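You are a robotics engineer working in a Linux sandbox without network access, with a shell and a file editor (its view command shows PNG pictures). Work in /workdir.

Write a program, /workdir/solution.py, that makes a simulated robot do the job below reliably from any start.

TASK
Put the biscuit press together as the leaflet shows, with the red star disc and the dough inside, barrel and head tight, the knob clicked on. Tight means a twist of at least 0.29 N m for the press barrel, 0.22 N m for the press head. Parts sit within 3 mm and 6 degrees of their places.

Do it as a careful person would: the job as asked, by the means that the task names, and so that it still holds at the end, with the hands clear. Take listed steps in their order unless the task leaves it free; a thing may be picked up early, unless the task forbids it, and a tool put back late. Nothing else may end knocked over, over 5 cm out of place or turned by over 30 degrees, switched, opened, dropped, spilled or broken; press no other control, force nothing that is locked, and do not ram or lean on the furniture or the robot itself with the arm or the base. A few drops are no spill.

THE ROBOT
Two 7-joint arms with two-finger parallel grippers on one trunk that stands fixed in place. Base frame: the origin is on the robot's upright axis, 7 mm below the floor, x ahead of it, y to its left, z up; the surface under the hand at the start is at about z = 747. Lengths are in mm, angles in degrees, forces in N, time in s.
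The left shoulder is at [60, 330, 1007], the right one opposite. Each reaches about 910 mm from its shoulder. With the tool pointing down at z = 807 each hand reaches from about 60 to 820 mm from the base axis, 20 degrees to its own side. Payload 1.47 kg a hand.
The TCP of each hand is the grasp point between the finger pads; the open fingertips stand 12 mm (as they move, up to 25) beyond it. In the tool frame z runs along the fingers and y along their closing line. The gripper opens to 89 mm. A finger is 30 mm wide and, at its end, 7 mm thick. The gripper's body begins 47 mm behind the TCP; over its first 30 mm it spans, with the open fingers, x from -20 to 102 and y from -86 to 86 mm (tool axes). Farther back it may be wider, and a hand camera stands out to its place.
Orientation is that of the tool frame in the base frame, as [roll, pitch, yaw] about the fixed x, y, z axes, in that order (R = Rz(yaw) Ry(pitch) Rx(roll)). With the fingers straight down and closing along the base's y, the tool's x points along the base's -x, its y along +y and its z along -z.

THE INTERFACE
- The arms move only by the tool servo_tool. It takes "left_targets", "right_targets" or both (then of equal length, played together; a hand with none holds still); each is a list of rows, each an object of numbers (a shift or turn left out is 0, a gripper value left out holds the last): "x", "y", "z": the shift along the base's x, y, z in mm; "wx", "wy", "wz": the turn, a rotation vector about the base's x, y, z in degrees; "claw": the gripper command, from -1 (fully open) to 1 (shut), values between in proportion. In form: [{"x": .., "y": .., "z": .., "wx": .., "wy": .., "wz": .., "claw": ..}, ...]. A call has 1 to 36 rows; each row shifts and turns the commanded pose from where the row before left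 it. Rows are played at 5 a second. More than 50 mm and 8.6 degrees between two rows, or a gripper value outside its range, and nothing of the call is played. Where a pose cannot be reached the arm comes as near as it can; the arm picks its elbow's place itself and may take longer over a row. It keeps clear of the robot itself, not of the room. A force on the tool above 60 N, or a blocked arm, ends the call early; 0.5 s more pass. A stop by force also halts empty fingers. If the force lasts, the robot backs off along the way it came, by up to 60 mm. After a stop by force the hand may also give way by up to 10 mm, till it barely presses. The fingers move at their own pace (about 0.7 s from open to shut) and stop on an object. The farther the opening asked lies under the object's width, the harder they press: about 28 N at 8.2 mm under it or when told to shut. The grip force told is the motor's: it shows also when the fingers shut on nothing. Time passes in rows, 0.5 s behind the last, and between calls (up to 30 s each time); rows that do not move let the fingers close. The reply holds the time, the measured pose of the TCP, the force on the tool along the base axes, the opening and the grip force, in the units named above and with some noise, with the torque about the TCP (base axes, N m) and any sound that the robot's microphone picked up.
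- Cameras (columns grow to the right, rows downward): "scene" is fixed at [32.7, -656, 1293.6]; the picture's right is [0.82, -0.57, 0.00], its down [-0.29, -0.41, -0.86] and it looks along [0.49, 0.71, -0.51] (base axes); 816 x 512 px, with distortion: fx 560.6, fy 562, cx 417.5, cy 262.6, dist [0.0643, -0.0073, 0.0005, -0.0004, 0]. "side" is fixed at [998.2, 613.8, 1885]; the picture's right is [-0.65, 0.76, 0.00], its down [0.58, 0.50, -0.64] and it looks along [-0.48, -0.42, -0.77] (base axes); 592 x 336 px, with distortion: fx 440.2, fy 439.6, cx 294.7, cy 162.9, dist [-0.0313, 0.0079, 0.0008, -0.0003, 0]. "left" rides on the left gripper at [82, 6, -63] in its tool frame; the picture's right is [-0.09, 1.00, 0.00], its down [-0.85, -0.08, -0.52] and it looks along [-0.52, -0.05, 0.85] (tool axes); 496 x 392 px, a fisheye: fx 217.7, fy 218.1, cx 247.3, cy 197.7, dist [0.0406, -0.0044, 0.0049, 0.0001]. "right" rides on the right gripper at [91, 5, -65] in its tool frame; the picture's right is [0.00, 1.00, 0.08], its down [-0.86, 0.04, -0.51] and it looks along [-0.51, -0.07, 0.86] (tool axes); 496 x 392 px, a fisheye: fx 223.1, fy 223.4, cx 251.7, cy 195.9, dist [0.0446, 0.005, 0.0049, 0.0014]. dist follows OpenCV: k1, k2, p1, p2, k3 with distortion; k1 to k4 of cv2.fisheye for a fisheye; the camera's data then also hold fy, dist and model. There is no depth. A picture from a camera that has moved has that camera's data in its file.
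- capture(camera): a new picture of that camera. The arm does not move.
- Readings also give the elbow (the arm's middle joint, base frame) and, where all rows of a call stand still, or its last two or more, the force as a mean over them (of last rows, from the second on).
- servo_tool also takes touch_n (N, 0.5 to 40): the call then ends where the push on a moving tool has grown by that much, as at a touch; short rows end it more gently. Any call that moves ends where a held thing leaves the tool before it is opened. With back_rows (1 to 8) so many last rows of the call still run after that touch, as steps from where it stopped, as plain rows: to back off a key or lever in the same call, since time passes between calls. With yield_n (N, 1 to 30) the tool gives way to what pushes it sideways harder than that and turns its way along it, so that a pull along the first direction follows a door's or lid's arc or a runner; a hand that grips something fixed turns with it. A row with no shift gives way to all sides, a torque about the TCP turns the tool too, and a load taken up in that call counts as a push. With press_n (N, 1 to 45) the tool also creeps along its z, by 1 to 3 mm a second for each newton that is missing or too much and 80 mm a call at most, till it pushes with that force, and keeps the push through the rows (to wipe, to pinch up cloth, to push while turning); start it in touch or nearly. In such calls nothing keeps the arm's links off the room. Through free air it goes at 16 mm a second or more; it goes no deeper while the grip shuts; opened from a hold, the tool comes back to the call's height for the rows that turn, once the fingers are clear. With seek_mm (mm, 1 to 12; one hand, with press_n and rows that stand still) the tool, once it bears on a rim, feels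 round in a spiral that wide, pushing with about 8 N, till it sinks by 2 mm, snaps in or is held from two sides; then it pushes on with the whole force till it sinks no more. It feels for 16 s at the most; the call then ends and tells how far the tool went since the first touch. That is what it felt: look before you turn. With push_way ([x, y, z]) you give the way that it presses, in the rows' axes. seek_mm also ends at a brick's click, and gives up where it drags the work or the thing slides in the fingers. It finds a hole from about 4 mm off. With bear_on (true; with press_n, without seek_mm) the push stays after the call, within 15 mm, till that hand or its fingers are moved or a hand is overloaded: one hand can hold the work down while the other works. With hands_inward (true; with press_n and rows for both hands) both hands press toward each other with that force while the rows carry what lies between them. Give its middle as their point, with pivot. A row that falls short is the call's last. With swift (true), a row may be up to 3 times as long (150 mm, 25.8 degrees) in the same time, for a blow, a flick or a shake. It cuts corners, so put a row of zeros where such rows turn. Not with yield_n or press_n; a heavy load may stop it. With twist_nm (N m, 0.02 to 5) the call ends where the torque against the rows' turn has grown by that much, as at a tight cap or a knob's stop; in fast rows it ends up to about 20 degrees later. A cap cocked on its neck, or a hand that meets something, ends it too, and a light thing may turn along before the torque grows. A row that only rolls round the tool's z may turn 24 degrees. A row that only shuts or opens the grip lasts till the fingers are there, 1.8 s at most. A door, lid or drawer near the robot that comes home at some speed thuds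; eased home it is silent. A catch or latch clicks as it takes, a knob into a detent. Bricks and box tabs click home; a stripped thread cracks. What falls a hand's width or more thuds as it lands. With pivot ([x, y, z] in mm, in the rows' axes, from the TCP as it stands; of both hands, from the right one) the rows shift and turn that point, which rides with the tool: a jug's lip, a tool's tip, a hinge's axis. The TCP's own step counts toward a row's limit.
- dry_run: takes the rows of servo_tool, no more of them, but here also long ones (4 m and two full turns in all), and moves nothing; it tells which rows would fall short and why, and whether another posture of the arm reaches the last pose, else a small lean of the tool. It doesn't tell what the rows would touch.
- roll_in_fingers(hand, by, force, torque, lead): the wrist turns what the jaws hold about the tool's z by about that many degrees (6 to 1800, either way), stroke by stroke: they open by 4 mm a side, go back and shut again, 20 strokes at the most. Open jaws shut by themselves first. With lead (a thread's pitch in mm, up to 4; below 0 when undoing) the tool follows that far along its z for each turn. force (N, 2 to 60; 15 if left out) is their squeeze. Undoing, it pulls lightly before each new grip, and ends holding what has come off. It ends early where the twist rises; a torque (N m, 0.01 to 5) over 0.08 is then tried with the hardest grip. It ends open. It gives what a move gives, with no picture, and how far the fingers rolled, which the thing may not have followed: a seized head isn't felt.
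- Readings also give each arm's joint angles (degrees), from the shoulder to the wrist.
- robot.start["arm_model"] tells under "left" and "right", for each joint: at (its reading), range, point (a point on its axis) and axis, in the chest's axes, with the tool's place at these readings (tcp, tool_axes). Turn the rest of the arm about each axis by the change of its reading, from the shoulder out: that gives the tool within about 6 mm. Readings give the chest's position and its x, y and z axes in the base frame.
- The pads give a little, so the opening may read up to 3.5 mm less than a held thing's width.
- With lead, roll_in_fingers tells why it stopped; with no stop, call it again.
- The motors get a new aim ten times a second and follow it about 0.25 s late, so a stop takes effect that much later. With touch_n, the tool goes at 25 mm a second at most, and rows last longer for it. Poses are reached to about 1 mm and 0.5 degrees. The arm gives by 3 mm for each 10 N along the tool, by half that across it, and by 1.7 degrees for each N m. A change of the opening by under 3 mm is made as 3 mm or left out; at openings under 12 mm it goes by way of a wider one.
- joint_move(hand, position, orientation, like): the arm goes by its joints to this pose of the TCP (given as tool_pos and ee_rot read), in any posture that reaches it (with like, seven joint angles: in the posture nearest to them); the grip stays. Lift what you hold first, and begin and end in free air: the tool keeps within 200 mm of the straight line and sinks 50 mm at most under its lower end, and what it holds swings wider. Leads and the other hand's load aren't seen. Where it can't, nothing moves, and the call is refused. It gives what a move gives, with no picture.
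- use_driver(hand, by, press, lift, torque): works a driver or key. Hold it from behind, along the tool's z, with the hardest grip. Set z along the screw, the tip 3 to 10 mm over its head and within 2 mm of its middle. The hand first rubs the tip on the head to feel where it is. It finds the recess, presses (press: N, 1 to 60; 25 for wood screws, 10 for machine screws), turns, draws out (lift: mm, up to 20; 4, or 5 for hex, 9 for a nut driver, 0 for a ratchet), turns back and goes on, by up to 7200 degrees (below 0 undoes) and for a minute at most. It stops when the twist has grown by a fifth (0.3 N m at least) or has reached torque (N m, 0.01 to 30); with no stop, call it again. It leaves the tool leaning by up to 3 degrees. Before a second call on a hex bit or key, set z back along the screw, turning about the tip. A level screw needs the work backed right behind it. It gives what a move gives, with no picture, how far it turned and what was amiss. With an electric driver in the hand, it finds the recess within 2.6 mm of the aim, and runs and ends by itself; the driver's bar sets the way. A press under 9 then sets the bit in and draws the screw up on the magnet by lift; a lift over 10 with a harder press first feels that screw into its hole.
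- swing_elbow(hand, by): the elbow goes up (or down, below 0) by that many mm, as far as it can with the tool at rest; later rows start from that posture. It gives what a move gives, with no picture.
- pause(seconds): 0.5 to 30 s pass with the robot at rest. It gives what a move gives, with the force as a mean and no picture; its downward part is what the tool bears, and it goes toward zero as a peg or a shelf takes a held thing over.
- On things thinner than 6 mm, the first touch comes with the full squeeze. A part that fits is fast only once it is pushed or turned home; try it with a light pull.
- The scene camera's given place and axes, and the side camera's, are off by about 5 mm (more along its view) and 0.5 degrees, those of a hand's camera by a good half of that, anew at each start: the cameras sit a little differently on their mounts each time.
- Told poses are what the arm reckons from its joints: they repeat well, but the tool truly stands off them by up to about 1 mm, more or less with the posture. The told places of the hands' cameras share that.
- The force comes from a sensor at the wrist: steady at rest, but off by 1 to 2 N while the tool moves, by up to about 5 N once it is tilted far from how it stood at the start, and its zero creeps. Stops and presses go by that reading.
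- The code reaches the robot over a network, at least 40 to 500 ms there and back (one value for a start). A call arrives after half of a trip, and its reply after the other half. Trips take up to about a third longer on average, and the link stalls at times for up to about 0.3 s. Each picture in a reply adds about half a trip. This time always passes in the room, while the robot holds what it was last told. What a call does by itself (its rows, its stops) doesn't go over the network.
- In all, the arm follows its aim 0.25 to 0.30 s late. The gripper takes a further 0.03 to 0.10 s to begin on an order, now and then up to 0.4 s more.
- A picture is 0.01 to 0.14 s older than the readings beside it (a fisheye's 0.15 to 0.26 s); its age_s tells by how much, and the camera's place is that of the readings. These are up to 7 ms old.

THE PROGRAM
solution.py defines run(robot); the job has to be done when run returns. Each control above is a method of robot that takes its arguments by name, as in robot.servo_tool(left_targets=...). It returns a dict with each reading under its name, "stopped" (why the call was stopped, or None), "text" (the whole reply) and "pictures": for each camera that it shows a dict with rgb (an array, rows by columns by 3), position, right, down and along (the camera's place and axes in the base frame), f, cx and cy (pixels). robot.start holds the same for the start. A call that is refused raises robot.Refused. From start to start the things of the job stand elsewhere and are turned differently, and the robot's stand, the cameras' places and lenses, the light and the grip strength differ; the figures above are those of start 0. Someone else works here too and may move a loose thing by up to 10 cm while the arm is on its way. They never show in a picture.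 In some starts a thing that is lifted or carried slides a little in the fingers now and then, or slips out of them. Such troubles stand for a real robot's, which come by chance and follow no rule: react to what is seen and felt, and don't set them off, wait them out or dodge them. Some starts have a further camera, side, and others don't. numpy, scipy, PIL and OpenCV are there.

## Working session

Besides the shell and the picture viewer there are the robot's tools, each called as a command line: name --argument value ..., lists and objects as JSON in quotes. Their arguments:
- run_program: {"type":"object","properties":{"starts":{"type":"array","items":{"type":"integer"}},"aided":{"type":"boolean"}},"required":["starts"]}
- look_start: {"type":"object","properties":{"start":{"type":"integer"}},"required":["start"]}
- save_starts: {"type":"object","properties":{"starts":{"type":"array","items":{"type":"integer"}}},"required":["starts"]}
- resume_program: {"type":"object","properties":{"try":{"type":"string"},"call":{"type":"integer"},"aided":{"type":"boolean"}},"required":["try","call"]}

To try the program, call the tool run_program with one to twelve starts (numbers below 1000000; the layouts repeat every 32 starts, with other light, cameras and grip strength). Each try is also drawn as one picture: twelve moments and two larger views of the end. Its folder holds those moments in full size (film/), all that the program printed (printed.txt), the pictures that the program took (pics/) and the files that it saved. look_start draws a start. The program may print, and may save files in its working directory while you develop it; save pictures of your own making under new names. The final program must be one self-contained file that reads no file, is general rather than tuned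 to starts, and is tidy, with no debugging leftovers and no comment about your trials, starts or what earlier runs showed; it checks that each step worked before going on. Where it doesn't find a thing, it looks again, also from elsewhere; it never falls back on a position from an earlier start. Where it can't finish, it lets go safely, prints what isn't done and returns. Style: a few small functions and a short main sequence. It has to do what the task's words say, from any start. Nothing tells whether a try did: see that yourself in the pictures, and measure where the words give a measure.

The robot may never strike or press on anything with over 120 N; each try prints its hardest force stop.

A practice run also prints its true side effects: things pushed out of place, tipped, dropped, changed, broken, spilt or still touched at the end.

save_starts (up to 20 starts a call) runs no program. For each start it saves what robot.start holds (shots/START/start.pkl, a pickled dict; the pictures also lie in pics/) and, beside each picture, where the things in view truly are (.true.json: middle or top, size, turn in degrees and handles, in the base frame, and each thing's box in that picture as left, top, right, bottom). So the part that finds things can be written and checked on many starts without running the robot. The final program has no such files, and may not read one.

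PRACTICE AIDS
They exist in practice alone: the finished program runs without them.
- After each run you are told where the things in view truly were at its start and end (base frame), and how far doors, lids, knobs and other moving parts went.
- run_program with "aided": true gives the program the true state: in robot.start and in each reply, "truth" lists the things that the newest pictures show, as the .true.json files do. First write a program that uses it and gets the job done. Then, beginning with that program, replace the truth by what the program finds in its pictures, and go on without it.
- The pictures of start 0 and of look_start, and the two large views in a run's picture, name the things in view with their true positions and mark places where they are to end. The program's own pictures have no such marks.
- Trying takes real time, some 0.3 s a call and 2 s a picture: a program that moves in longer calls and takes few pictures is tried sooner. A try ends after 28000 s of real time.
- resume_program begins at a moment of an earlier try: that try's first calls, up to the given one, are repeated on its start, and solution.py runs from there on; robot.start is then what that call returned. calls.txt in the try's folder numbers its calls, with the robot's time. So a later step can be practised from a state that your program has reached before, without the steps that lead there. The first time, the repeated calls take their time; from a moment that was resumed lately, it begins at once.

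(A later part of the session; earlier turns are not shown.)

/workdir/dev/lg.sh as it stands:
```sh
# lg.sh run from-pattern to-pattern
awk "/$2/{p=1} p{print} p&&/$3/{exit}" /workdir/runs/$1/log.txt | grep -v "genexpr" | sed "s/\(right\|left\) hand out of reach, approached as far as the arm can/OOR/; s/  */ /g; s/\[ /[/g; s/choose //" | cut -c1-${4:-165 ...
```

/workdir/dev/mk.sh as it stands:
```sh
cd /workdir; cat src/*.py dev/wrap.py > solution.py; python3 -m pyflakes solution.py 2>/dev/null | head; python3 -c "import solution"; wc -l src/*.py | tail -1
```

```bash
cat /tmp/a0 /tmp/a1
```

```text
0 press [423.9  -0.7] site [500.  221.9] [-0.5 -0.9 -0. ] depth 26 wrist 538
2 press [481.7   7.4] site [575.  303.7] [ 0.  1. -0.] depth 211 wrist 559
4 press [437.1   0.2] site [475.  208.7] [-0.5 -0.9 -0. ] depth 52 wrist 512
6 press [428.4  -6.5] site [500.  190.1] [ 0.5  0.9 -0. ] depth 24 wrist 460
8 press [545.8   2.5] site [650.   64.8] [-0.5 -0.9 -0. ] depth 33 wrist 693
10 press [576.5   2.2] site [575.  126.4] [-0.5 -0.9 -0. ] depth -45 wrist 612
13 press [505.2   6.7] site [500.  145.3] [-0.5 -0.9 -0. ] depth -63 wrist 536
15 press [435.3  37.6] site [525.  256.3] [-0. -1. -0.] depth 59 wrist 479
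17 press [419.9  63. ] site [525.   83.3] [ 0.5  0.9 -0. ] depth 58 wrist 553
19 press [492.3  -7.3] site [575.   70.3] [ 0.5  0.9 -0. ] depth -1 wrist 597
21 press [433.7   8. ] site [575. 258.] [ 0.  1. -0.] depth 204 wrist 578
23 press [430.9   3.5] site [525.   55.6] [ 0.5  0.9 -0. ] depth 46 wrist 574
25 press [407.7 -38.4] site [475.  189.2] [ 0.5  0.9 -0. ] depth -54 wrist 443
27 press [488.  -50.1] site [475.   86.7] [ 0.5  0.9 -0. ] depth -52 wrist 519
29 press [423.4  -6.1] site [550.   -1.3] [ 0.5  0.9 -0. ] depth 72 wrist 634
31 press [439.6   4.7] site [500.  215.6] [ 0.  1. -0.] depth 108 wrist 535
1 press [342.2   6.7] site [475.  161.7] [-0.5 -0.9 -0. ] depth 39 wrist 510
3 press [527.    1.6] site [525.  167.1] [ 0.5  0.9 -0. ] depth -66 wrist 494
5 press [402.2  42.6] site [525.  263.1] [-0. -1. -0.] depth 10 wrist 481
7 press [432.7   4.5] site [700.  259.1] [ 0.5  0.9 -0. ] depth 205 wrist 594
9 press [472.8  34.9] site [525.  241.3] [ 0.  1. -0.] depth 3 wrist 542
11 press [343.5 -28.3] site [475.  203.4] [-0.5 -0.9 -0. ] depth 52 wrist 512
14 press [468.4 -63.1] site [500.  108.4] [-0.5 -0.9 -0. ] depth 87 wrist 538
16 press [506.7 -59.8] site [625.  -22.1] [ 0.5  0.9 -0. ] depth 48 wrist 699
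18 press [516.5   9.5] site [500.  145.9] [ 0.5  0.9 -0. ] depth -80 wrist 491
20 press [429.7   6.9] site [525.  258.6] [ 0.  1. -0.] depth 29 wrist 534
22 press [500.5   2.7] site [675.  44.] [ 0.5  0.9 -0. ] depth 95 wrist 688
24 press [504.2  32.9] site [600.   89.5] [ 0.  1. -0.] depth 46 wrist 691
26 press [426.2   9.4] site [500.  195.6] [-0.5 -0.9 -0. ] depth 28 wrist 536
28 press [439.8   9.8] site [550.  201.6] [-0. -1. -0.] depth 99 wrist 494
30 press [540.5  -4.2] site [625.  124.5] [ 0.  1. -0.] depth 97 wrist 690
```

```bash
cd /workdir && sh dev/mk.sh && rm -rf dev/src_066 && cp -r src dev/src_066
```

```text
 1439 total
```

run_program --starts '[136,120,121,122,123,124,125,126,127,128,129,130]'

```text
start 136: the program ran to its end; ended at 1202 s after 684 calls; force stops 0; side effects: none; picture: runs/066_start136/film.png
truly, at the start (base frame, mm): press foot ring middle [500.0, -90.0, 762.0], turned 153.0 degrees; star disc middle [542.0, 228.0, 778.0], turned -94.0 degrees; sealing ring middle [633.0, 186.0, 777.0], turned -85.0 degrees; dough log middle [477.0, 168.0, 775.0], turned 126.0 degrees; plunger middle [476.0, -303.0, 814.0], turned 51.0 degrees; stop collar middle [581.0, -348.0, 771.0], turned 95.0 degrees; press barrel middle [743.0, 238.0, 786.0], turned -118.0 degrees; press head middle [473.0, -361.0, 772.0], turned 70.0 degrees; plunger knob middle [569.0, -515.0, 762.0], turned 78.0 degrees; diamond disc middle [550.0, 168.0, 778.0], turned -85.0 degrees; plunger stand middle [577.0, -310.0, 761.0], turned -106.0 degrees; flower disc middle [538.0, 286.0, 778.0], turned -85.0 degrees; disc stand middle [633.0, 236.0, 762.0], turned -85.0 degrees
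truly, at the end (base frame, mm): press foot ring middle [544.0, -2.0, 762.0], turned 155.0 degrees; star disc middle [544.0, -2.0, 761.0], turned -108.0 degrees; sealing ring middle [543.0, -2.0, 764.0], turned -114.0 degrees; dough log middle [543.0, -2.0, 789.0], turned 106.0 degrees; plunger middle [544.0, -3.0, 866.0], turned 49.0 degrees; stop collar middle [544.0, -3.0, 881.0], turned 94.0 degrees; press barrel middle [544.0, -2.0, 817.0], turned 34.0 degrees; press head middle [544.0, -2.0, 865.0], turned 28.0 degrees; plunger knob middle [544.0, -3.0, 921.0], turned 71.0 degrees; flower disc middle [538.0, 286.0, 778.0], turned -85.0 degrees; plunger stand middle [577.0, -310.0, 761.0], turned -106.0 degrees; diamond disc middle [550.0, 168.0, 778.0], turned -85.0 degrees; disc stand middle [633.0, 236.0, 762.0], turned -85.0 degrees
The barrel took a twist of 0.51 N m.
The head took a twist of 0.35 N m.
The press is put together.

start 120: the program ran to its end; ended at 1203 s after 710 calls; force stops 0; side effects: none; picture: runs/066_start120/film.png
truly, at the start (base frame, mm): press foot ring middle [504.0, 33.0, 755.0], turned -126.0 degrees; star disc middle [461.0, 262.0, 771.0], turned -80.0 degrees; sealing ring middle [542.0, 221.0, 770.0], turned -105.0 degrees; dough log middle [716.0, 134.0, 768.0], turned -41.0 degrees; plunger middle [704.0, -358.0, 808.0], turned -158.0 degrees; stop collar middle [632.0, -235.0, 765.0], turned 108.0 degrees; press barrel middle [596.0, 283.0, 779.0], turned -158.0 degrees; press head middle [600.0, -396.0, 766.0], turned 60.0 degrees; plunger knob middle [551.0, -257.0, 771.0], turned 67.0 degrees; diamond disc middle [464.0, 202.0, 771.0], turned -85.0 degrees; plunger stand middle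 [573.0, -310.0, 754.0], turned -85.0 degrees; flower disc middle [454.0, 319.0, 771.0], turned -85.0 degrees; disc stand middle [542.0, 268.0, 756.0], turned -85.0 degrees
truly, at the end (base frame, mm): press foot ring middle [507.0, 28.0, 755.0], turned -134.0 degrees; star disc middle [506.0, 27.0, 755.0], turned -104.0 degrees; sealing ring middle [506.0, 27.0, 758.0], turned -106.0 degrees; dough log middle [506.0, 26.0, 783.0], turned -133.0 degrees; plunger middle [507.0, 27.0, 860.0], turned -159.0 degrees; stop collar middle [507.0, 27.0, 874.0], turned 103.0 degrees; press barrel middle [507.0, 28.0, 810.0], turned 171.0 degrees; press head middle [507.0, 28.0, 858.0], turned 172.0 degrees; plunger knob middle [507.0, 27.0, 914.0], turned 69.0 degrees; flower disc middle [454.0, 319.0, 771.0], turned -85.0 degrees; diamond disc middle [464.0, 202.0, 771.0], turned -85.0 degrees; disc stand middle [542.0, 268.0, 756.0], turned -85.0 degrees; plunger stand middle [573.0, -310.0, 754.0], turned -85.0 degrees
The barrel took a twist of 0.45 N m.
The head took a twist of 0.35 N m.
put the collar on: it was not where it had been
The press is put together.

start 121: the program ran to its end; ended at 1278 s after 709 calls; force stops 1, the hardest at 60 N; side effects: none; picture: runs/066_start121/film.png
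truly, at the start (base frame, mm): press foot ring middle [407.0, -39.0, 757.0], turned 74.0 degrees; star disc middle [456.0, 386.0, 774.0], turned 40.0 degrees; sealing ring middle [524.0, 317.0, 773.0], turned -104.0 degrees; dough log middle [611.0, 390.0, 785.0], turned -144.0 degrees; plunger middle [440.0, -265.0, 808.0], turned 130.0 degrees; stop collar middle [632.0, -355.0, 752.0], turned -52.0 degrees; press barrel middle [713.0, 375.0, 774.0], turned -51.0 degrees; press head middle [594.0, -238.0, 767.0], turned -6.0 degrees; plunger knob middle [370.0, -310.0, 773.0], turned 30.0 degrees; plunger stand middle [502.0, -261.0, 756.0], turned -101.0 degrees; diamond disc middle [442.0, 327.0, 774.0], turned -104.0 degrees; disc stand middle [540.0, 363.0, 759.0], turned -104.0 degrees; flower disc middle [469.0, 439.0, 774.0], turned -104.0 degrees
truly, at the end (base frame, mm): press foot ring middle [415.0, -51.0, 757.0], turned 78.0 degrees; star disc middle [415.0, -52.0, 757.0], turned 43.0 degrees; sealing ring middle [415.0, -52.0, 760.0], turned -103.0 degrees; dough log middle [415.0, -50.0, 784.0], turned -124.0 degrees; plunger middle [415.0, -52.0, 859.0], turned 130.0 degrees; stop collar middle [415.0, -51.0, 873.0], turned -147.0 degrees; press barrel middle [415.0, -51.0, 811.0], turned 32.0 degrees; press head middle [415.0, -51.0, 857.0], turned 71.0 degrees; plunger knob middle [415.0, -52.0, 912.0], turned 30.0 degrees; diamond disc middle [442.0, 327.0, 774.0], turned -104.0 degrees; flower disc middle [469.0, 439.0, 774.0], turned -104.0 degrees; disc stand middle [540.0, 363.0, 759.0], turned -104.0 degrees; plunger stand middle [502.0, -261.0, 756.0], turned -101.0 degrees
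the barrel: it slipped from the fingers
set the barrel on: it was not in its place
The barrel took a twist of 0.46 N m.
The head took a twist of 0.34 N m.
The press is put together.

start 122: the program did not end by itself; ended at 76 s after 54 calls; force stops 0; side effects: none; picture: runs/066_start122/film.png
truly, at the start (base frame, mm): press foot ring middle [564.0, 66.0, 744.0], turned 150.0 degrees; star disc middle [372.0, 352.0, 760.0], turned 106.0 degrees; sealing ring middle [450.0, 314.0, 759.0], turned -122.0 degrees; dough log middle [661.0, 370.0, 757.0], turned 110.0 degrees; plunger middle [416.0, -124.0, 797.0], turned -24.0 degrees; stop collar middle [524.0, -162.0, 754.0], turned -141.0 degrees; press barrel middle [671.0, 290.0, 753.0], turned 40.0 degrees; press head middle [593.0, -297.0, 748.0], turned 5.0 degrees; plunger knob middle [639.0, -230.0, 760.0], turned -145.0 degrees; plunger stand middle [522.0, -180.0, 743.0], turned -95.0 degrees; diamond disc middle [372.0, 295.0, 760.0], turned -85.0 degrees; disc stand middle [451.0, 358.0, 745.0], turned -85.0 degrees; flower disc middle [362.0, 406.0, 760.0], turned -85.0 degrees
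truly, at the end (base frame, mm): press foot ring middle [564.0, 66.0, 744.0], turned 150.0 degrees; star disc middle [372.0, 352.0, 760.0], turned 106.0 degrees; sealing ring middle [450.0, 314.0, 759.0], turned -122.0 degrees; dough log middle [661.0, 370.0, 757.0], turned 110.0 degrees; plunger middle [416.0, -124.0, 797.0], turned -24.0 degrees; stop collar middle [524.0, -162.0, 754.0], turned -141.0 degrees; press barrel middle [671.0, 290.0, 753.0], turned 40.0 degrees; press head middle [593.0, -297.0, 748.0], turned 5.0 degrees; plunger knob middle [639.0, -230.0, 760.0], turned -145.0 degrees; flower disc middle [362.0, 406.0, 760.0], turned -85.0 degrees; diamond disc middle [372.0, 295.0, 760.0], turned -85.0 degrees; disc stand middle [451.0, 358.0, 745.0], turned -85.0 degrees; plunger stand middle [522.0, -180.0, 743.0], turned -95.0 degrees

start 123: the program ran to its end; ended at 1937 s after 1018 calls; force stops 0; side effects: none; picture: runs/066_start123/film.png
truly, at the start (base frame, mm): press foot ring middle [488.0, -50.0, 759.0], turned 119.0 degrees; star disc middle [466.0, 276.0, 776.0], turned -111.0 degrees; sealing ring middle [523.0, 203.0, 774.0], turned 79.0 degrees; dough log middle [646.0, 238.0, 786.0], turned 100.0 degrees; plunger middle [485.0, -286.0, 795.0], turned 47.0 degrees; stop collar middle [329.0, -331.0, 753.0], turned -42.0 degrees; press barrel middle [650.0, 110.0, 777.0], turned 18.0 degrees; press head middle [500.0, -533.0, 769.0], turned -127.0 degrees; plunger knob middle [330.0, -269.0, 759.0], turned 156.0 degrees; diamond disc middle [442.0, 226.0, 776.0], turned -112.0 degrees; plunger stand middle [467.0, -464.0, 758.0], turned -103.0 degrees; disc stand middle [543.0, 248.0, 760.0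], turned -112.0 degrees; biscuit press leaflet middle [799.0, -260.0, 879.0], turned -104.0 degrees; flower disc middle [485.0, 334.0, 776.0], turned -112.0 degrees
truly, at the end (base frame, mm): press foot ring middle [489.0, -54.0, 759.0], turned 122.0 degrees; star disc middle [488.0, -55.0, 758.0], turned -109.0 degrees; sealing ring middle [488.0, -55.0, 762.0], turned 87.0 degrees; dough log middle [488.0, -56.0, 785.0], turned 53.0 degrees; plunger middle [489.0, -54.0, 860.0], turned 43.0 degrees; stop collar middle [490.0, -54.0, 874.0], turned -61.0 degrees; press barrel middle [489.0, -54.0, 812.0], turned 167.0 degrees; press head middle [489.0, -54.0, 858.0], turned -24.0 degrees; plunger knob middle [432.0, -326.0, 759.0], turned -71.0 degrees; flower disc middle [485.0, 334.0, 776.0], turned -112.0 degrees; diamond disc middle [442.0, 226.0, 776.0], turned -112.0 degrees; plunger stand middle [467.0, -464.0, 758.0], turned -103.0 degrees; disc stand middle [543.0, 248.0, 760.0], turned -112.0 degrees
set the barrel on: its other end has to go down
The barrel took a twist of 0.46 N m.
put the dough in: it was not where it had been
put the dough in: it was not where it had been
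put the dough in: it shifted in the fingers
The head took a twist of 0.34 N m.
click the knob on: it came off at a light pull
click the knob on: it came off at a light pull
click the knob on: it came off at a light pull
click the knob on: it came off at a light pull
click the knob on: it came off at a light pull
click the knob on: it came off at a light pull
click the knob on: it came off at a light pull
click the knob on: it came off at a light pull
Stopped, as 8 attempts failed. Not done: click the knob on, check the press.

start 124: the program ran to its end; ended at 1624 s after 765 calls; force stops 0; side effects: none; picture: runs/066_start124/film.png
truly, at the start (base frame, mm): press foot ring middle [580.0, 101.0, 758.0], turned 14.0 degrees; star disc middle [362.0, 321.0, 774.0], turned 125.0 degrees; sealing ring middle [457.0, 311.0, 773.0], turned 115.0 degrees; dough log middle [444.0, 199.0, 771.0], turned 16.0 degrees; plunger middle [513.0, -291.0, 809.0], turned 168.0 degrees; stop collar middle [407.0, -277.0, 767.0], turned 50.0 degrees; press barrel middle [518.0, 400.0, 782.0], turned -152.0 degrees; press head middle [651.0, -329.0, 753.0], turned 2.0 degrees; plunger knob middle [570.0, -187.0, 758.0], turned 47.0 degrees; diamond disc middle [383.0, 270.0, 774.0], turned -67.0 degrees; flower disc middle [338.0, 375.0, 774.0], turned -67.0 degrees; plunger stand middle [477.0, -299.0, 757.0], turned -98.0 degrees; disc stand middle [442.0, 357.0, 759.0], turned -67.0 degrees; biscuit press leaflet middle [815.0, 7.0, 878.0], turned -95.0 degrees
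truly, at the end (base frame, mm): press foot ring middle [425.0, -12.0, 758.0], turned 33.0 degrees; star disc middle [424.0, -13.0, 757.0], turned 77.0 degrees; sealing ring middle [425.0, -13.0, 761.0], turned 77.0 degrees; dough log middle [425.0, -12.0, 785.0], turned 26.0 degrees; plunger middle [425.0, -12.0, 860.0], turned 167.0 degrees; stop collar middle [425.0, -13.0, 874.0], turned 41.0 degrees; press barrel middle [425.0, -12.0, 812.0], turned -58.0 degrees; press head middle [425.0, -12.0, 858.0], turned -162.0 degrees; plunger knob middle [425.0, -12.0, 913.0], turned 61.0 degrees; flower disc middle [338.0, 375.0, 774.0], turned -67.0 degrees; diamond disc middle [383.0, 270.0, 774.0], turned -67.0 degrees; disc stand middle [442.0, 357.0, 759.0], turned -67.0 degrees; plunger stand middle [477.0, -299.0, 757.0], turned -98.0 degrees
stand the foot ring up: it was not where it had been
set the barrel on: its other end has to go down
The barrel took a twist of 0.63 N m.
The head took a twist of 0.44 N m.
The press is put together.

start 125: the program ran to its end; ended at 1380 s after 720 calls; force stops 0; side effects: none; picture: runs/066_start125/film.png
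truly, at the start (base frame, mm): press foot ring middle [444.0, -143.0, 753.0], turned -59.0 degrees; star disc middle [360.0, 225.0, 770.0], turned 89.0 degrees; sealing ring middle [442.0, 158.0, 769.0], turned 61.0 degrees; dough log middle [436.0, 294.0, 782.0], turned -20.0 degrees; plunger middle [563.0, -218.0, 807.0], turned 107.0 degrees; stop collar middle [633.0, -352.0, 763.0], turned 93.0 degrees; press barrel middle [503.0, 129.0, 778.0], turned 35.0 degrees; press head middle [526.0, -328.0, 764.0], turned 49.0 degrees; plunger knob middle [462.0, -250.0, 769.0], turned -80.0 degrees; diamond disc middle [355.0, 162.0, 770.0], turned -99.0 degrees; disc stand middle [451.0, 207.0, 754.0], turned -99.0 degrees; flower disc middle [374.0, 281.0, 770.0], turned -99.0 degrees; plunger stand middle [521.0, -302.0, 752.0], turned -88.0 degrees; biscuit press leaflet middle [771.0, 36.0, 872.0], turned -81.0 degrees
truly, at the end (base frame, mm): press foot ring middle [431.0, -15.0, 753.0], turned -60.0 degrees; star disc middle [431.0, -15.0, 753.0], turned 86.0 degrees; sealing ring middle [432.0, -15.0, 756.0], turned 114.0 degrees; dough log middle [432.0, -15.0, 781.0], turned -27.0 degrees; plunger middle [431.0, -16.0, 859.0], turned 109.0 degrees; stop collar middle [431.0, -17.0, 874.0], turned 123.0 degrees; press barrel middle [431.0, -15.0, 809.0], turned -49.0 degrees; press head middle [431.0, -15.0, 858.0], turned -72.0 degrees; plunger knob middle [431.0, -16.0, 915.0], turned -72.0 degrees; flower disc middle [374.0, 281.0, 770.0], turned -99.0 degrees; plunger stand middle [521.0, -302.0, 752.0], turned -88.0 degrees; diamond disc middle [355.0, 162.0, 770.0], turned -99.0 degrees; disc stand middle [451.0, 207.0, 754.0], turned -99.0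 degrees
The barrel took a twist of 0.47 N m.
The head took a twist of 0.38 N m.
The press is put together.

start 126: the program ran to its end; ended at 1171 s after 665 calls; force stops 0; side effects: none; picture: runs/066_start126/film.png
truly, at the start (base frame, mm): press foot ring middle [540.0, -4.0, 763.0], turned -14.0 degrees; star disc middle [418.0, 272.0, 779.0], turned 96.0 degrees; sealing ring middle [511.0, 248.0, 777.0], turned 88.0 degrees; dough log middle [523.0, 155.0, 766.0], turned 13.0 degrees; plunger middle [559.0, -411.0, 800.0], turned -110.0 degrees; stop collar middle [602.0, -232.0, 772.0], turned 61.0 degrees; press barrel middle [484.0, 346.0, 787.0], turned -171.0 degrees; press head middle [672.0, -296.0, 773.0], turned -15.0 degrees; plunger knob middle [487.0, -271.0, 778.0], turned 53.0 degrees; diamond disc middle [434.0, 217.0, 779.0], turned -78.0 degrees; flower disc middle [410.0, 329.0, 779.0], turned -78.0 degrees; disc stand middle [507.0, 291.0, 763.0], turned -78.0 degrees; plunger stand middle [571.0, -251.0, 762.0], turned -71.0 degrees
truly, at the end (base frame, mm): press foot ring middle [542.0, -15.0, 763.0], turned -5.0 degrees; star disc middle [542.0, -16.0, 762.0], turned 76.0 degrees; sealing ring middle [543.0, -16.0, 765.0], turned 86.0 degrees; dough log middle [543.0, -15.0, 790.0], turned 102.0 degrees; plunger middle [543.0, -15.0, 867.0], turned -110.0 degrees; stop collar middle [543.0, -15.0, 882.0], turned 2.0 degrees; press barrel middle [542.0, -15.0, 818.0], turned 46.0 degrees; press head middle [542.0, -15.0, 866.0], turned -70.0 degrees; plunger knob middle [543.0, -15.0, 922.0], turned 53.0 degrees; flower disc middle [410.0, 329.0, 779.0], turned -78.0 degrees; diamond disc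 middle [434.0, 217.0, 779.0], turned -78.0 degrees; disc stand middle [507.0, 291.0, 763.0], turned -78.0 degrees; plunger stand middle [571.0, -251.0, 762.0], turned -71.0 degrees
The barrel took a twist of 0.53 N m.
The head took a twist of 0.42 N m.
The press is put together.

start 127: the program ran to its end; ended at 1684 s after 834 calls; force stops 0; side effects: none; picture: runs/066_start127/film.png
truly, at the start (base frame, mm): press foot ring middle [417.0, 287.0, 757.0], turned 9.0 degrees; star disc middle [280.0, 460.0, 775.0], turned 102.0 degrees; sealing ring middle [356.0, 413.0, 773.0], turned 70.0 degrees; dough log middle [338.0, 496.0, 786.0], turned -80.0 degrees; plunger middle [453.0, -124.0, 810.0], turned -175.0 degrees; stop collar middle [302.0, -271.0, 767.0], turned -179.0 degrees; press barrel middle [541.0, 472.0, 774.0], turned -59.0 degrees; press head middle [546.0, -293.0, 764.0], turned 167.0 degrees; plunger knob middle [346.0, -45.0, 758.0], turned -85.0 degrees; biscuit press leaflet middle [702.0, 37.0, 877.0], turned -84.0 degrees; diamond disc middle [278.0, 404.0, 775.0], turned -91.0 degrees; disc stand middle [367.0, 459.0, 759.0], turned -91.0 degrees; plunger stand middle [430.0, -211.0, 756.0], turned -90.0 degrees; flower disc middle [281.0, 516.0, 775.0], turned -91.0 degrees
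truly, at the end (base frame, mm): press foot ring middle [426.0, -4.0, 757.0], turned 8.0 degrees; star disc middle [426.0, -5.0, 757.0], turned 83.0 degrees; sealing ring middle [426.0, -4.0, 760.0], turned 49.0 degrees; dough log middle [426.0, -4.0, 784.0], turned -74.0 degrees; plunger middle [427.0, -4.0, 861.0], turned 178.0 degrees; stop collar middle [427.0, -5.0, 875.0], turned -177.0 degrees; press barrel middle [426.0, -4.0, 812.0], turned 61.0 degrees; press head middle [426.0, -4.0, 859.0], turned 134.0 degrees; plunger knob middle [659.0, -321.0, 760.0], turned -81.0 degrees; diamond disc middle [278.0, 404.0, 775.0], turned -91.0 degrees; disc stand middle [367.0, 459.0, 759.0], turned -91.0 degrees; flower disc middle [281.0, 516.0, 775.0], turned -91.0 degrees; plunger stand middle [430.0, -211.0, 756.0], turned -90.0 degrees
The barrel took a twist of 0.52 N m.
The head took a twist of 0.41 N m.
the knob: it slipped from the fingers
set the knob on: it was not in its place
set the knob on: it was laid down to be taken by its top
set the knob on: the fingers did not get round it
set the knob on: the fingers did not get round it
set the knob on: it was not where it had been
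the knob: it slipped from the fingers
set the knob on: it was not in its place
set the knob on: it was laid down to be taken by its top
set the knob on: it was not where it had been
Stopped, as 8 attempts failed. Not done: set the knob on, click the knob on, check the press.

start 128: the program ran to its end; ended at 1374 s after 777 calls; force stops 0; side effects: none; picture: runs/066_start128/film.png
truly, at the start (base frame, mm): press foot ring middle [552.0, 163.0, 760.0], turned 147.0 degrees; star disc middle [404.0, 450.0, 777.0], turned 91.0 degrees; sealing ring middle [473.0, 385.0, 776.0], turned 90.0 degrees; dough log middle [296.0, 336.0, 764.0], turned 128.0 degrees; plunger middle [422.0, -217.0, 813.0], turned 36.0 degrees; stop collar middle [537.0, -320.0, 770.0], turned -61.0 degrees; press barrel middle [586.0, 223.0, 769.0], turned -75.0 degrees; press head middle [454.0, -103.0, 755.0], turned -13.0 degrees; plunger knob middle [362.0, -323.0, 761.0], turned 165.0 degrees; diamond disc middle [391.0, 392.0, 777.0], turned -105.0 degrees; disc stand middle [492.0, 427.0, 761.0], turned -105.0 degrees; plunger stand middle [436.0, -228.0, 759.0], turned -106.0 degrees; flower disc middle [423.0, 508.0, 777.0], turned -105.0 degrees; biscuit press leaflet middle [753.0, -5.0, 879.0], turned -91.0 degrees
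truly, at the end (base frame, mm): press foot ring middle [426.0, 3.0, 760.0], turned 132.0 degrees; star disc middle [425.0, 2.0, 760.0], turned 88.0 degrees; sealing ring middle [425.0, 3.0, 763.0], turned 89.0 degrees; dough log middle [425.0, 2.0, 788.0], turned 58.0 degrees; plunger middle [425.0, 3.0, 865.0], turned 19.0 degrees; stop collar middle [426.0, 2.0, 880.0], turned -98.0 degrees; press barrel middle [426.0, 3.0, 816.0], turned -117.0 degrees; press head middle [426.0, 3.0, 864.0], turned -30.0 degrees; plunger knob middle [425.0, 3.0, 920.0], turned 179.0 degrees; diamond disc middle [391.0, 392.0, 777.0], turned -105.0 degrees; flower disc middle [423.0, 508.0, 777.0], turned -105.0 degrees; disc stand middle [492.0, 427.0, 761.0], turned -105.0 degrees; plunger stand middle [436.0, -228.0, 759.0], turned -106.0 degrees
The barrel took a twist of 0.44 N m.
look at the dough: it hung in the barrel's mouth
look at the dough: it hung in the barrel's mouth
The head took a twist of 0.36 N m.
click the knob on: the fingers did not get round it
The press is put together.

start 129: the program ran to its end; ended at 1218 s after 717 calls; force stops 0; side effects: none; picture: runs/066_start129/film.png
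truly, at the start (base frame, mm): press foot ring middle [342.0, 7.0, 757.0], turned 102.0 degrees; star disc middle [348.0, 348.0, 774.0], turned 89.0 degrees; sealing ring middle [423.0, 300.0, 772.0], turned -63.0 degrees; dough log middle [493.0, 409.0, 785.0], turned 8.0 degrees; plunger middle [446.0, -152.0, 794.0], turned 179.0 degrees; stop collar middle [326.0, -323.0, 767.0], turned -93.0 degrees; press barrel middle [540.0, 320.0, 781.0], turned 75.0 degrees; press head middle [516.0, -382.0, 768.0], turned -145.0 degrees; plunger knob middle [325.0, -249.0, 773.0], turned 32.0 degrees; diamond disc middle [345.0, 291.0, 774.0], turned -90.0 degrees; disc stand middle [432.0, 348.0, 758.0], turned -90.0 degrees; flower disc middle [345.0, 404.0, 774.0], turned -90.0 degrees; plunger stand middle [426.0, -313.0, 756.0], turned -95.0 degrees; biscuit press leaflet middle [739.0, -30.0, 877.0], turned -79.0 degrees
truly, at the end (base frame, mm): press foot ring middle [342.0, 1.0, 757.0], turned 99.0 degrees; star disc middle [342.0, 0.0, 757.0], turned 80.0 degrees; sealing ring middle [341.0, 0.0, 760.0], turned -83.0 degrees; dough log middle [342.0, 0.0, 784.0], turned 11.0 degrees; plunger middle [342.0, 1.0, 860.0], turned 179.0 degrees; stop collar middle [342.0, 1.0, 875.0], turned -97.0 degrees; press barrel middle [342.0, 1.0, 812.0], turned 123.0 degrees; press head middle [342.0, 1.0, 859.0], turned -101.0 degrees; plunger knob middle [342.0, 1.0, 914.0], turned 32.0 degrees; flower disc middle [345.0, 404.0, 774.0], turned -90.0 degrees; diamond disc middle [345.0, 291.0, 774.0], turned -90.0 degrees; disc stand middle [432.0, 348.0, 758.0], turned -90.0 degrees; plunger stand middle [426.0, -313.0, 756.0], turned -95.0 degrees
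set the barrel on: it did not go in
The barrel took a twist of 0.46 N m.
The head took a twist of 0.36 N m.
The press is put together.

start 130: the program ran to its end; ended at 1373 s after 811 calls; force stops 0; side effects: none; picture: runs/066_start130/film.png
truly, at the start (base frame, mm): press foot ring middle [482.0, 7.0, 758.0], turned 56.0 degrees; star disc middle [284.0, 335.0, 773.0], turned 63.0 degrees; sealing ring middle [360.0, 285.0, 772.0], turned 103.0 degrees; dough log middle [384.0, 148.0, 771.0], turned -137.0 degrees; plunger middle [547.0, -324.0, 813.0], turned 106.0 degrees; stop collar middle [457.0, -430.0, 752.0], turned -70.0 degrees; press barrel middle [489.0, 393.0, 782.0], turned 11.0 degrees; press head middle [462.0, -307.0, 769.0], turned 132.0 degrees; plunger knob middle [366.0, -206.0, 759.0], turned -39.0 degrees; biscuit press leaflet middle [702.0, -42.0, 877.0], turned -94.0 degrees; diamond disc middle [278.0, 278.0, 773.0], turned -95.0 degrees; plunger stand middle [418.0, -323.0, 757.0], turned -71.0 degrees; disc stand middle [366.0, 328.0, 758.0], turned -95.0 degrees; flower disc middle [288.0, 392.0, 773.0], turned -95.0 degrees
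truly, at the end (base frame, mm): press foot ring middle [478.0, 0.0, 758.0], turned 53.0 degrees; star disc middle [478.0, 0.0, 758.0], turned 63.0 degrees; sealing ring middle [478.0, 1.0, 761.0], turned 82.0 degrees; dough log middle [478.0, 0.0, 786.0], turned -143.0 degrees; plunger middle [478.0, 0.0, 866.0], turned 107.0 degrees; stop collar middle [478.0, 0.0, 881.0], turned -71.0 degrees; press barrel middle [478.0, 0.0, 815.0], turned 128.0 degrees; press head middle [478.0, 0.0, 865.0], turned -158.0 degrees; plunger knob middle [478.0, 0.0, 923.0], turned -39.0 degrees; flower disc middle [288.0, 392.0, 773.0], turned -95.0 degrees; disc stand middle [366.0, 328.0, 758.0], turned -95.0 degrees; plunger stand middle [418.0, -323.0, 757.0], turned -71.0 degrees; diamond disc middle [278.0, 278.0, 773.0], turned -95.0 degrees
put the sealing ring in: it was not in its place
put the sealing ring in: the fingers did not get round it
put the sealing ring in: the fingers did not get round it
The barrel took a twist of 0.45 N m.
The head took a twist of 0.42 N m.
The press is put together.
```

```bash
cd /workdir && ls -la runs/066_start122; cat runs/066_start122/printed.txt runs/066_start122/log.txt; tail -3 runs/066_start122/calls.txt; free -m; dmesg 2>/dev/null | tail -3; echo; sh dev/lg.sh 066_start123 "see pick knob" "light pull" | head -60; sh dev/lg.sh 066_start123 "light pull" "xxxx" | head -24
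```

```text
total 1588
drwxr-xr-x   4 agent agent    4096 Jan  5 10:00 .
drwxr-xr-x 170 agent agent    4096 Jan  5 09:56 ..
-rw-r--r--   1 agent agent     994 Jan  1  1970 calls.txt
drwxr-xr-x   2 agent agent    4096 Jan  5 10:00 film
-rw-r--r--   1 agent agent 1527290 Jan  1  1970 film.png
drwxr-xr-x   2 agent agent    4096 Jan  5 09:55 pics
-rw-r--r--   1 agent agent       0 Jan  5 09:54 printed.txt
-rw-r--r--   1 agent agent   74011 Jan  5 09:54 solution.py
52 71.5 s capture
53 72.6 s servo_tool
54 75.5 s joint_move
               total        used        free      shared  buff/cache   available
Mem:            3984         374        3505          13         347        3609
Swap:              0           0           0

 682 1298 see pick knob s 0.92 oc 0.00 d [-0.5 -0.6 0.3] err [nan nan nan] tilt 0/-1
 682 1298 plan_grasp cost -0.3 [329.9 -269.3 781.8] x [0.3 -1. 0. ] z [0. 0. -1.] [52.5 36.5] gaps [11.3 30. 30. ]
 689 1310 see pick knob s 0.87 oc 0.00 d [-0.4 0.7 0.4] err [nan nan nan] tilt 0/-1
 690 1315 feel False short [0.1 -0.3 0.3]
 691 1317 grip True 36.5 36.4 28.0
 692 1319 hover cost -0.5 [487. -56.7 983.4] x [0.3 -1. -0. ] z [-0. 0. -1.] [49.4] gaps [30. 30. 30.]
 700 1333 press hover 2 0.26 d [-0.2 -0.5] err [nan nan] rod [nan nan] -1
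 703 1337 see check_hold knob s 0.53 oc 0.06 d [-1.3 1.1 0.4] err [nan nan nan] tilt 0/-1
 703 1337 press hover 1 0.20 d [0.4 0.1] err [nan nan] rod [nan nan] -1
 704 1342 feel True short [0.2 0.3 3.9] held err [nan nan nan] -1
 713 1355 press is_seated 2 0.26 d [0.3 -0.1] err [nan nan] rod [nan nan] -1
 713 1355 see is_seated knob s 0.85 oc 0.00 d [-1.4 0.7 -1.2] err [nan nan nan] tilt 0/-1
 716 1362 feel True short [-0.1 0.3 28.3]
 717 1365 tap {'z': 14} [nan nan nan] (array([nan, nan, nan]), -1) [484.7, -47.0, 899.9] [-0.5 -0.1 0.1]
 718 1366 feel True short [-0.2 0.2 27.8]
 719 1369 tap {'z': 16} [nan nan nan] (array([nan, nan, nan]), -1) [484.7, -46.9, 899.9] [-0.4 0. -0.1]
 720 1370 feel True short [-0.1 -0.1 26.9]
 721 1373 tap {'z': 19} [nan nan nan] (array([nan, nan, nan]), -1) [484.7, -46.9, 899.9] [-0.5 -0.2 -0.2]
 722 1375 feel True short [0.7 0.2 26.5]
 723 1377 tap {'z': 22} [nan nan nan] (array([nan, nan, nan]), -1) [484.7, -46.8, 899.9] [-0.5 0. 0. ]
 724 1379 feel True short [0.2 -0. 25. ]
 725 1382 tap {'z': 28} [nan nan nan] (array([nan, nan, nan]), -1) [484.8, -46.8, 899.9] [-0.6 -0.1 0. ]
 726 1384 feel True short [0.8 0.5 24.3]
 727 1386 tap {'z': 34} [nan nan nan] (array([nan, nan, nan]), -1) [484.8, -46.9, 899.8] [-0.5 -0.2 -0.1]
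 728 1389 feel True short [0.2 -0.3 7.4]
 729 1392 tap {'z': 38} [nan nan nan] (array([nan, nan, nan]), -1) [484.9, -46.8, 899.8] [-0.6 -0.3 0.2]
 730 1394 feel True short [0.1 -0.6 7.4]
 731 1396 tap {'z': 42} [nan nan nan] (array([nan, nan, nan]), -1) [485.0, -46.9, 900.0] [-0.6 -0.2 0.2]
 732 1398 feel True short [-0.1 -0.1 7.2]
 742 1413 press take_top 2 0.34 d [0.2 0.8] err [nan nan] rod [nan nan] -1
 745 1418 press take_top 1 0.31 d [-1.2 -0.2] err [nan nan] rod [nan nan] -1
 747 1423 feel False short [-0.2 -0.7 0.2]
 748 1425 grip True 36.5 36.8 28.1
 749 1427 feel False short [-0.3 -0.3 -0.7]
 750 1428 feel False short [0.2 0.1 0.5]
 752 1432 PRINT click the knob on: it came off at a light pull
 752 1432 PRINT click the knob on: it came off at a light pull
 755 1437 feel True short [1. 0.9 30.1]
 756 1440 tap {'z': 14} [nan nan nan] (array([nan, nan, nan]), -1) [484.8, -47.2, 899.7] [-0.2 -0.1 -0.1]
 757 1442 feel True short [0.7 0.2 30. ]
 758 1444 tap {'z': 16} [nan nan nan] (array([nan, nan, nan]), -1) [484.9, -47.1, 899.7] [-0.1 -0.1 0. ]
 759 1446 feel True short [0.8 0.3 29.9]
 760 1448 tap {'z': 19} [nan nan nan] (array([nan, nan, nan]), -1) [485.2, -46.9, 899.7] [-0.3 -0.1 -0.2]
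 761 1450 feel True short [0.3 0.2 30. ]
 762 1453 tap {'z': 22} [nan nan nan] (array([nan, nan, nan]), -1) [485.4, -47.0, 899.7] [-0.5 -0.3 -0.3]
 763 1454 feel True short [0.9 0.4 29.9]
 764 1457 tap {'z': 28} [nan nan nan] (array([nan, nan, nan]), -1) [485.4, -47.0, 899.7] [-0.5 -0.1 -0.1]
 765 1459 feel True short [0.8 1. 29.7]
 766 1461 tap {'z': 34} [nan nan nan] (array([nan, nan, nan]), -1) [485.4, -47.0, 899.6] [-0.4 -0.3 -0.2]
 767 1463 feel True short [0.3 0.4 29.6]
 768 1466 tap {'z': 38} [nan nan nan] (array([nan, nan, nan]), -1) [485.4, -47.0, 899.6] [-0.4 -0.1 -0.4]
 769 1468 feel True short [0.7 0.6 29.7]
 770 1470 tap {'z': 42} [nan nan nan] (array([nan, nan, nan]), -1) [485.5, -47.0, 899.7] [-0.1 -0.2 -0.4]
 771 1472 feel True short [0.2 0.7 29.7]
 779 1483 press take_top 2 0.32 d [0.6 0.2] err [nan nan] rod [nan nan] -1
 782 1488 press take_top 1 0.29 d [-1.2 -0.4] err [nan nan] rod [nan nan] -1
 784 1493 feel False short [0. 0.1 0.6]
 785 1495 grip True 36.5 36.4 27.7
 786 1497 feel False short [-0.2 -0.5 -0.2]
 787 1499 feel False short [0.3 0.1 0. ]cat: runs/066_start122/log.txt: No such file or directory
```

```bash
cd /workdir; ls runs/066_start122/pics | head -8; cat runs/066_start122/pics/*003*.json | head -30; for r in runs/06[3-6]_start*; do echo $r $(awk '/see is_seated knob/{p=1} p&&/take_top/{exit} p' $r/log.txt 2>/dev/null | grep -E "feel|snap" | sed 's/.*snap.*/SNAP/; s/.*short \[.* \([-0-9.]*\) *\]/\1/' | tr '\n' ' ') $(grep "grip True 8" $r/log.txt 2>/dev/null | tail -1 | awk '{print $6,$7}'); done
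```

```text
000_left.json
000_left.png
000_right.json
000_right.png
000_scene.json
000_scene.png
000_side.json
000_side.png
runs/063_start116 31.8 SNAP 30.6 8.2 27.9
runs/063_start78 31.2 SNAP 29.9 8.1 27.9
runs/063_start81 28.3 27.9 27.3 26.9 25.6 23.7 SNAP 8.4 27.7
runs/063_start84 31.4 31.5 SNAP 30.2 8.6 28.4
runs/063_start89 31.1 SNAP 30.1 8.0 27.8
runs/063_start92 SNAP 28.6 8.0 27.6
runs/063_start96 28.5 SNAP 27.1 8.3 27.3
runs/063_start99 32.9 SNAP 31.7 8.1 27.9
runs/064_start100
runs/064_start97
runs/065_start101 30.1 SNAP 28.9 8.3 27.8
runs/065_start103 29.3 SNAP 27.7 8.1 27.7
runs/065_start104
runs/065_start105 SNAP 30.9 7.9 28.0
runs/065_start107 32.2 SNAP 8.4 28.1
runs/065_start109 31.7 SNAP 30.3 8.5 28.2
runs/065_start111 SNAP 29.5 8.1 27.9
runs/065_start112 30.6 SNAP 29.4 8.4 28.6
runs/065_start114 31.5 SNAP 29.6 8.4 27.7
runs/065_start119 30.4 29.9 29.3 28.3 25.9 SNAP 18.2 8.7 27.9
runs/066_start120 30.9 30.4 29.9 SNAP 28.2 8.3 28.0
runs/066_start121 27.6 27.7 SNAP 8.0 27.5
runs/066_start122
runs/066_start123 28.3 27.8 26.9 26.5 24.3 7.4 7.4 7.2 8.0 28.1
runs/066_start124 30.5 30.5 SNAP 29.3 8.0 27.7
runs/066_start125 30.2 29.9 29.6 29.1 27.5 27.2 SNAP 25.4 8.4 28.0
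runs/066_start126 32.4 SNAP 8.4 27.8
runs/066_start127 8.4 28.0
runs/066_start128 29.4 28.9 SNAP 26.8 8.3 27.2
runs/066_start129 30.8 SNAP 29.7 8.1 27.6
runs/066_start130 29.9 29.4 SNAP 28.4 8.4 27.7
runs/066_start136 29.5 SNAP 28.3 8.4 27.7cat: 'runs/066_start122/pics/*003*.json': No such file or directory
```

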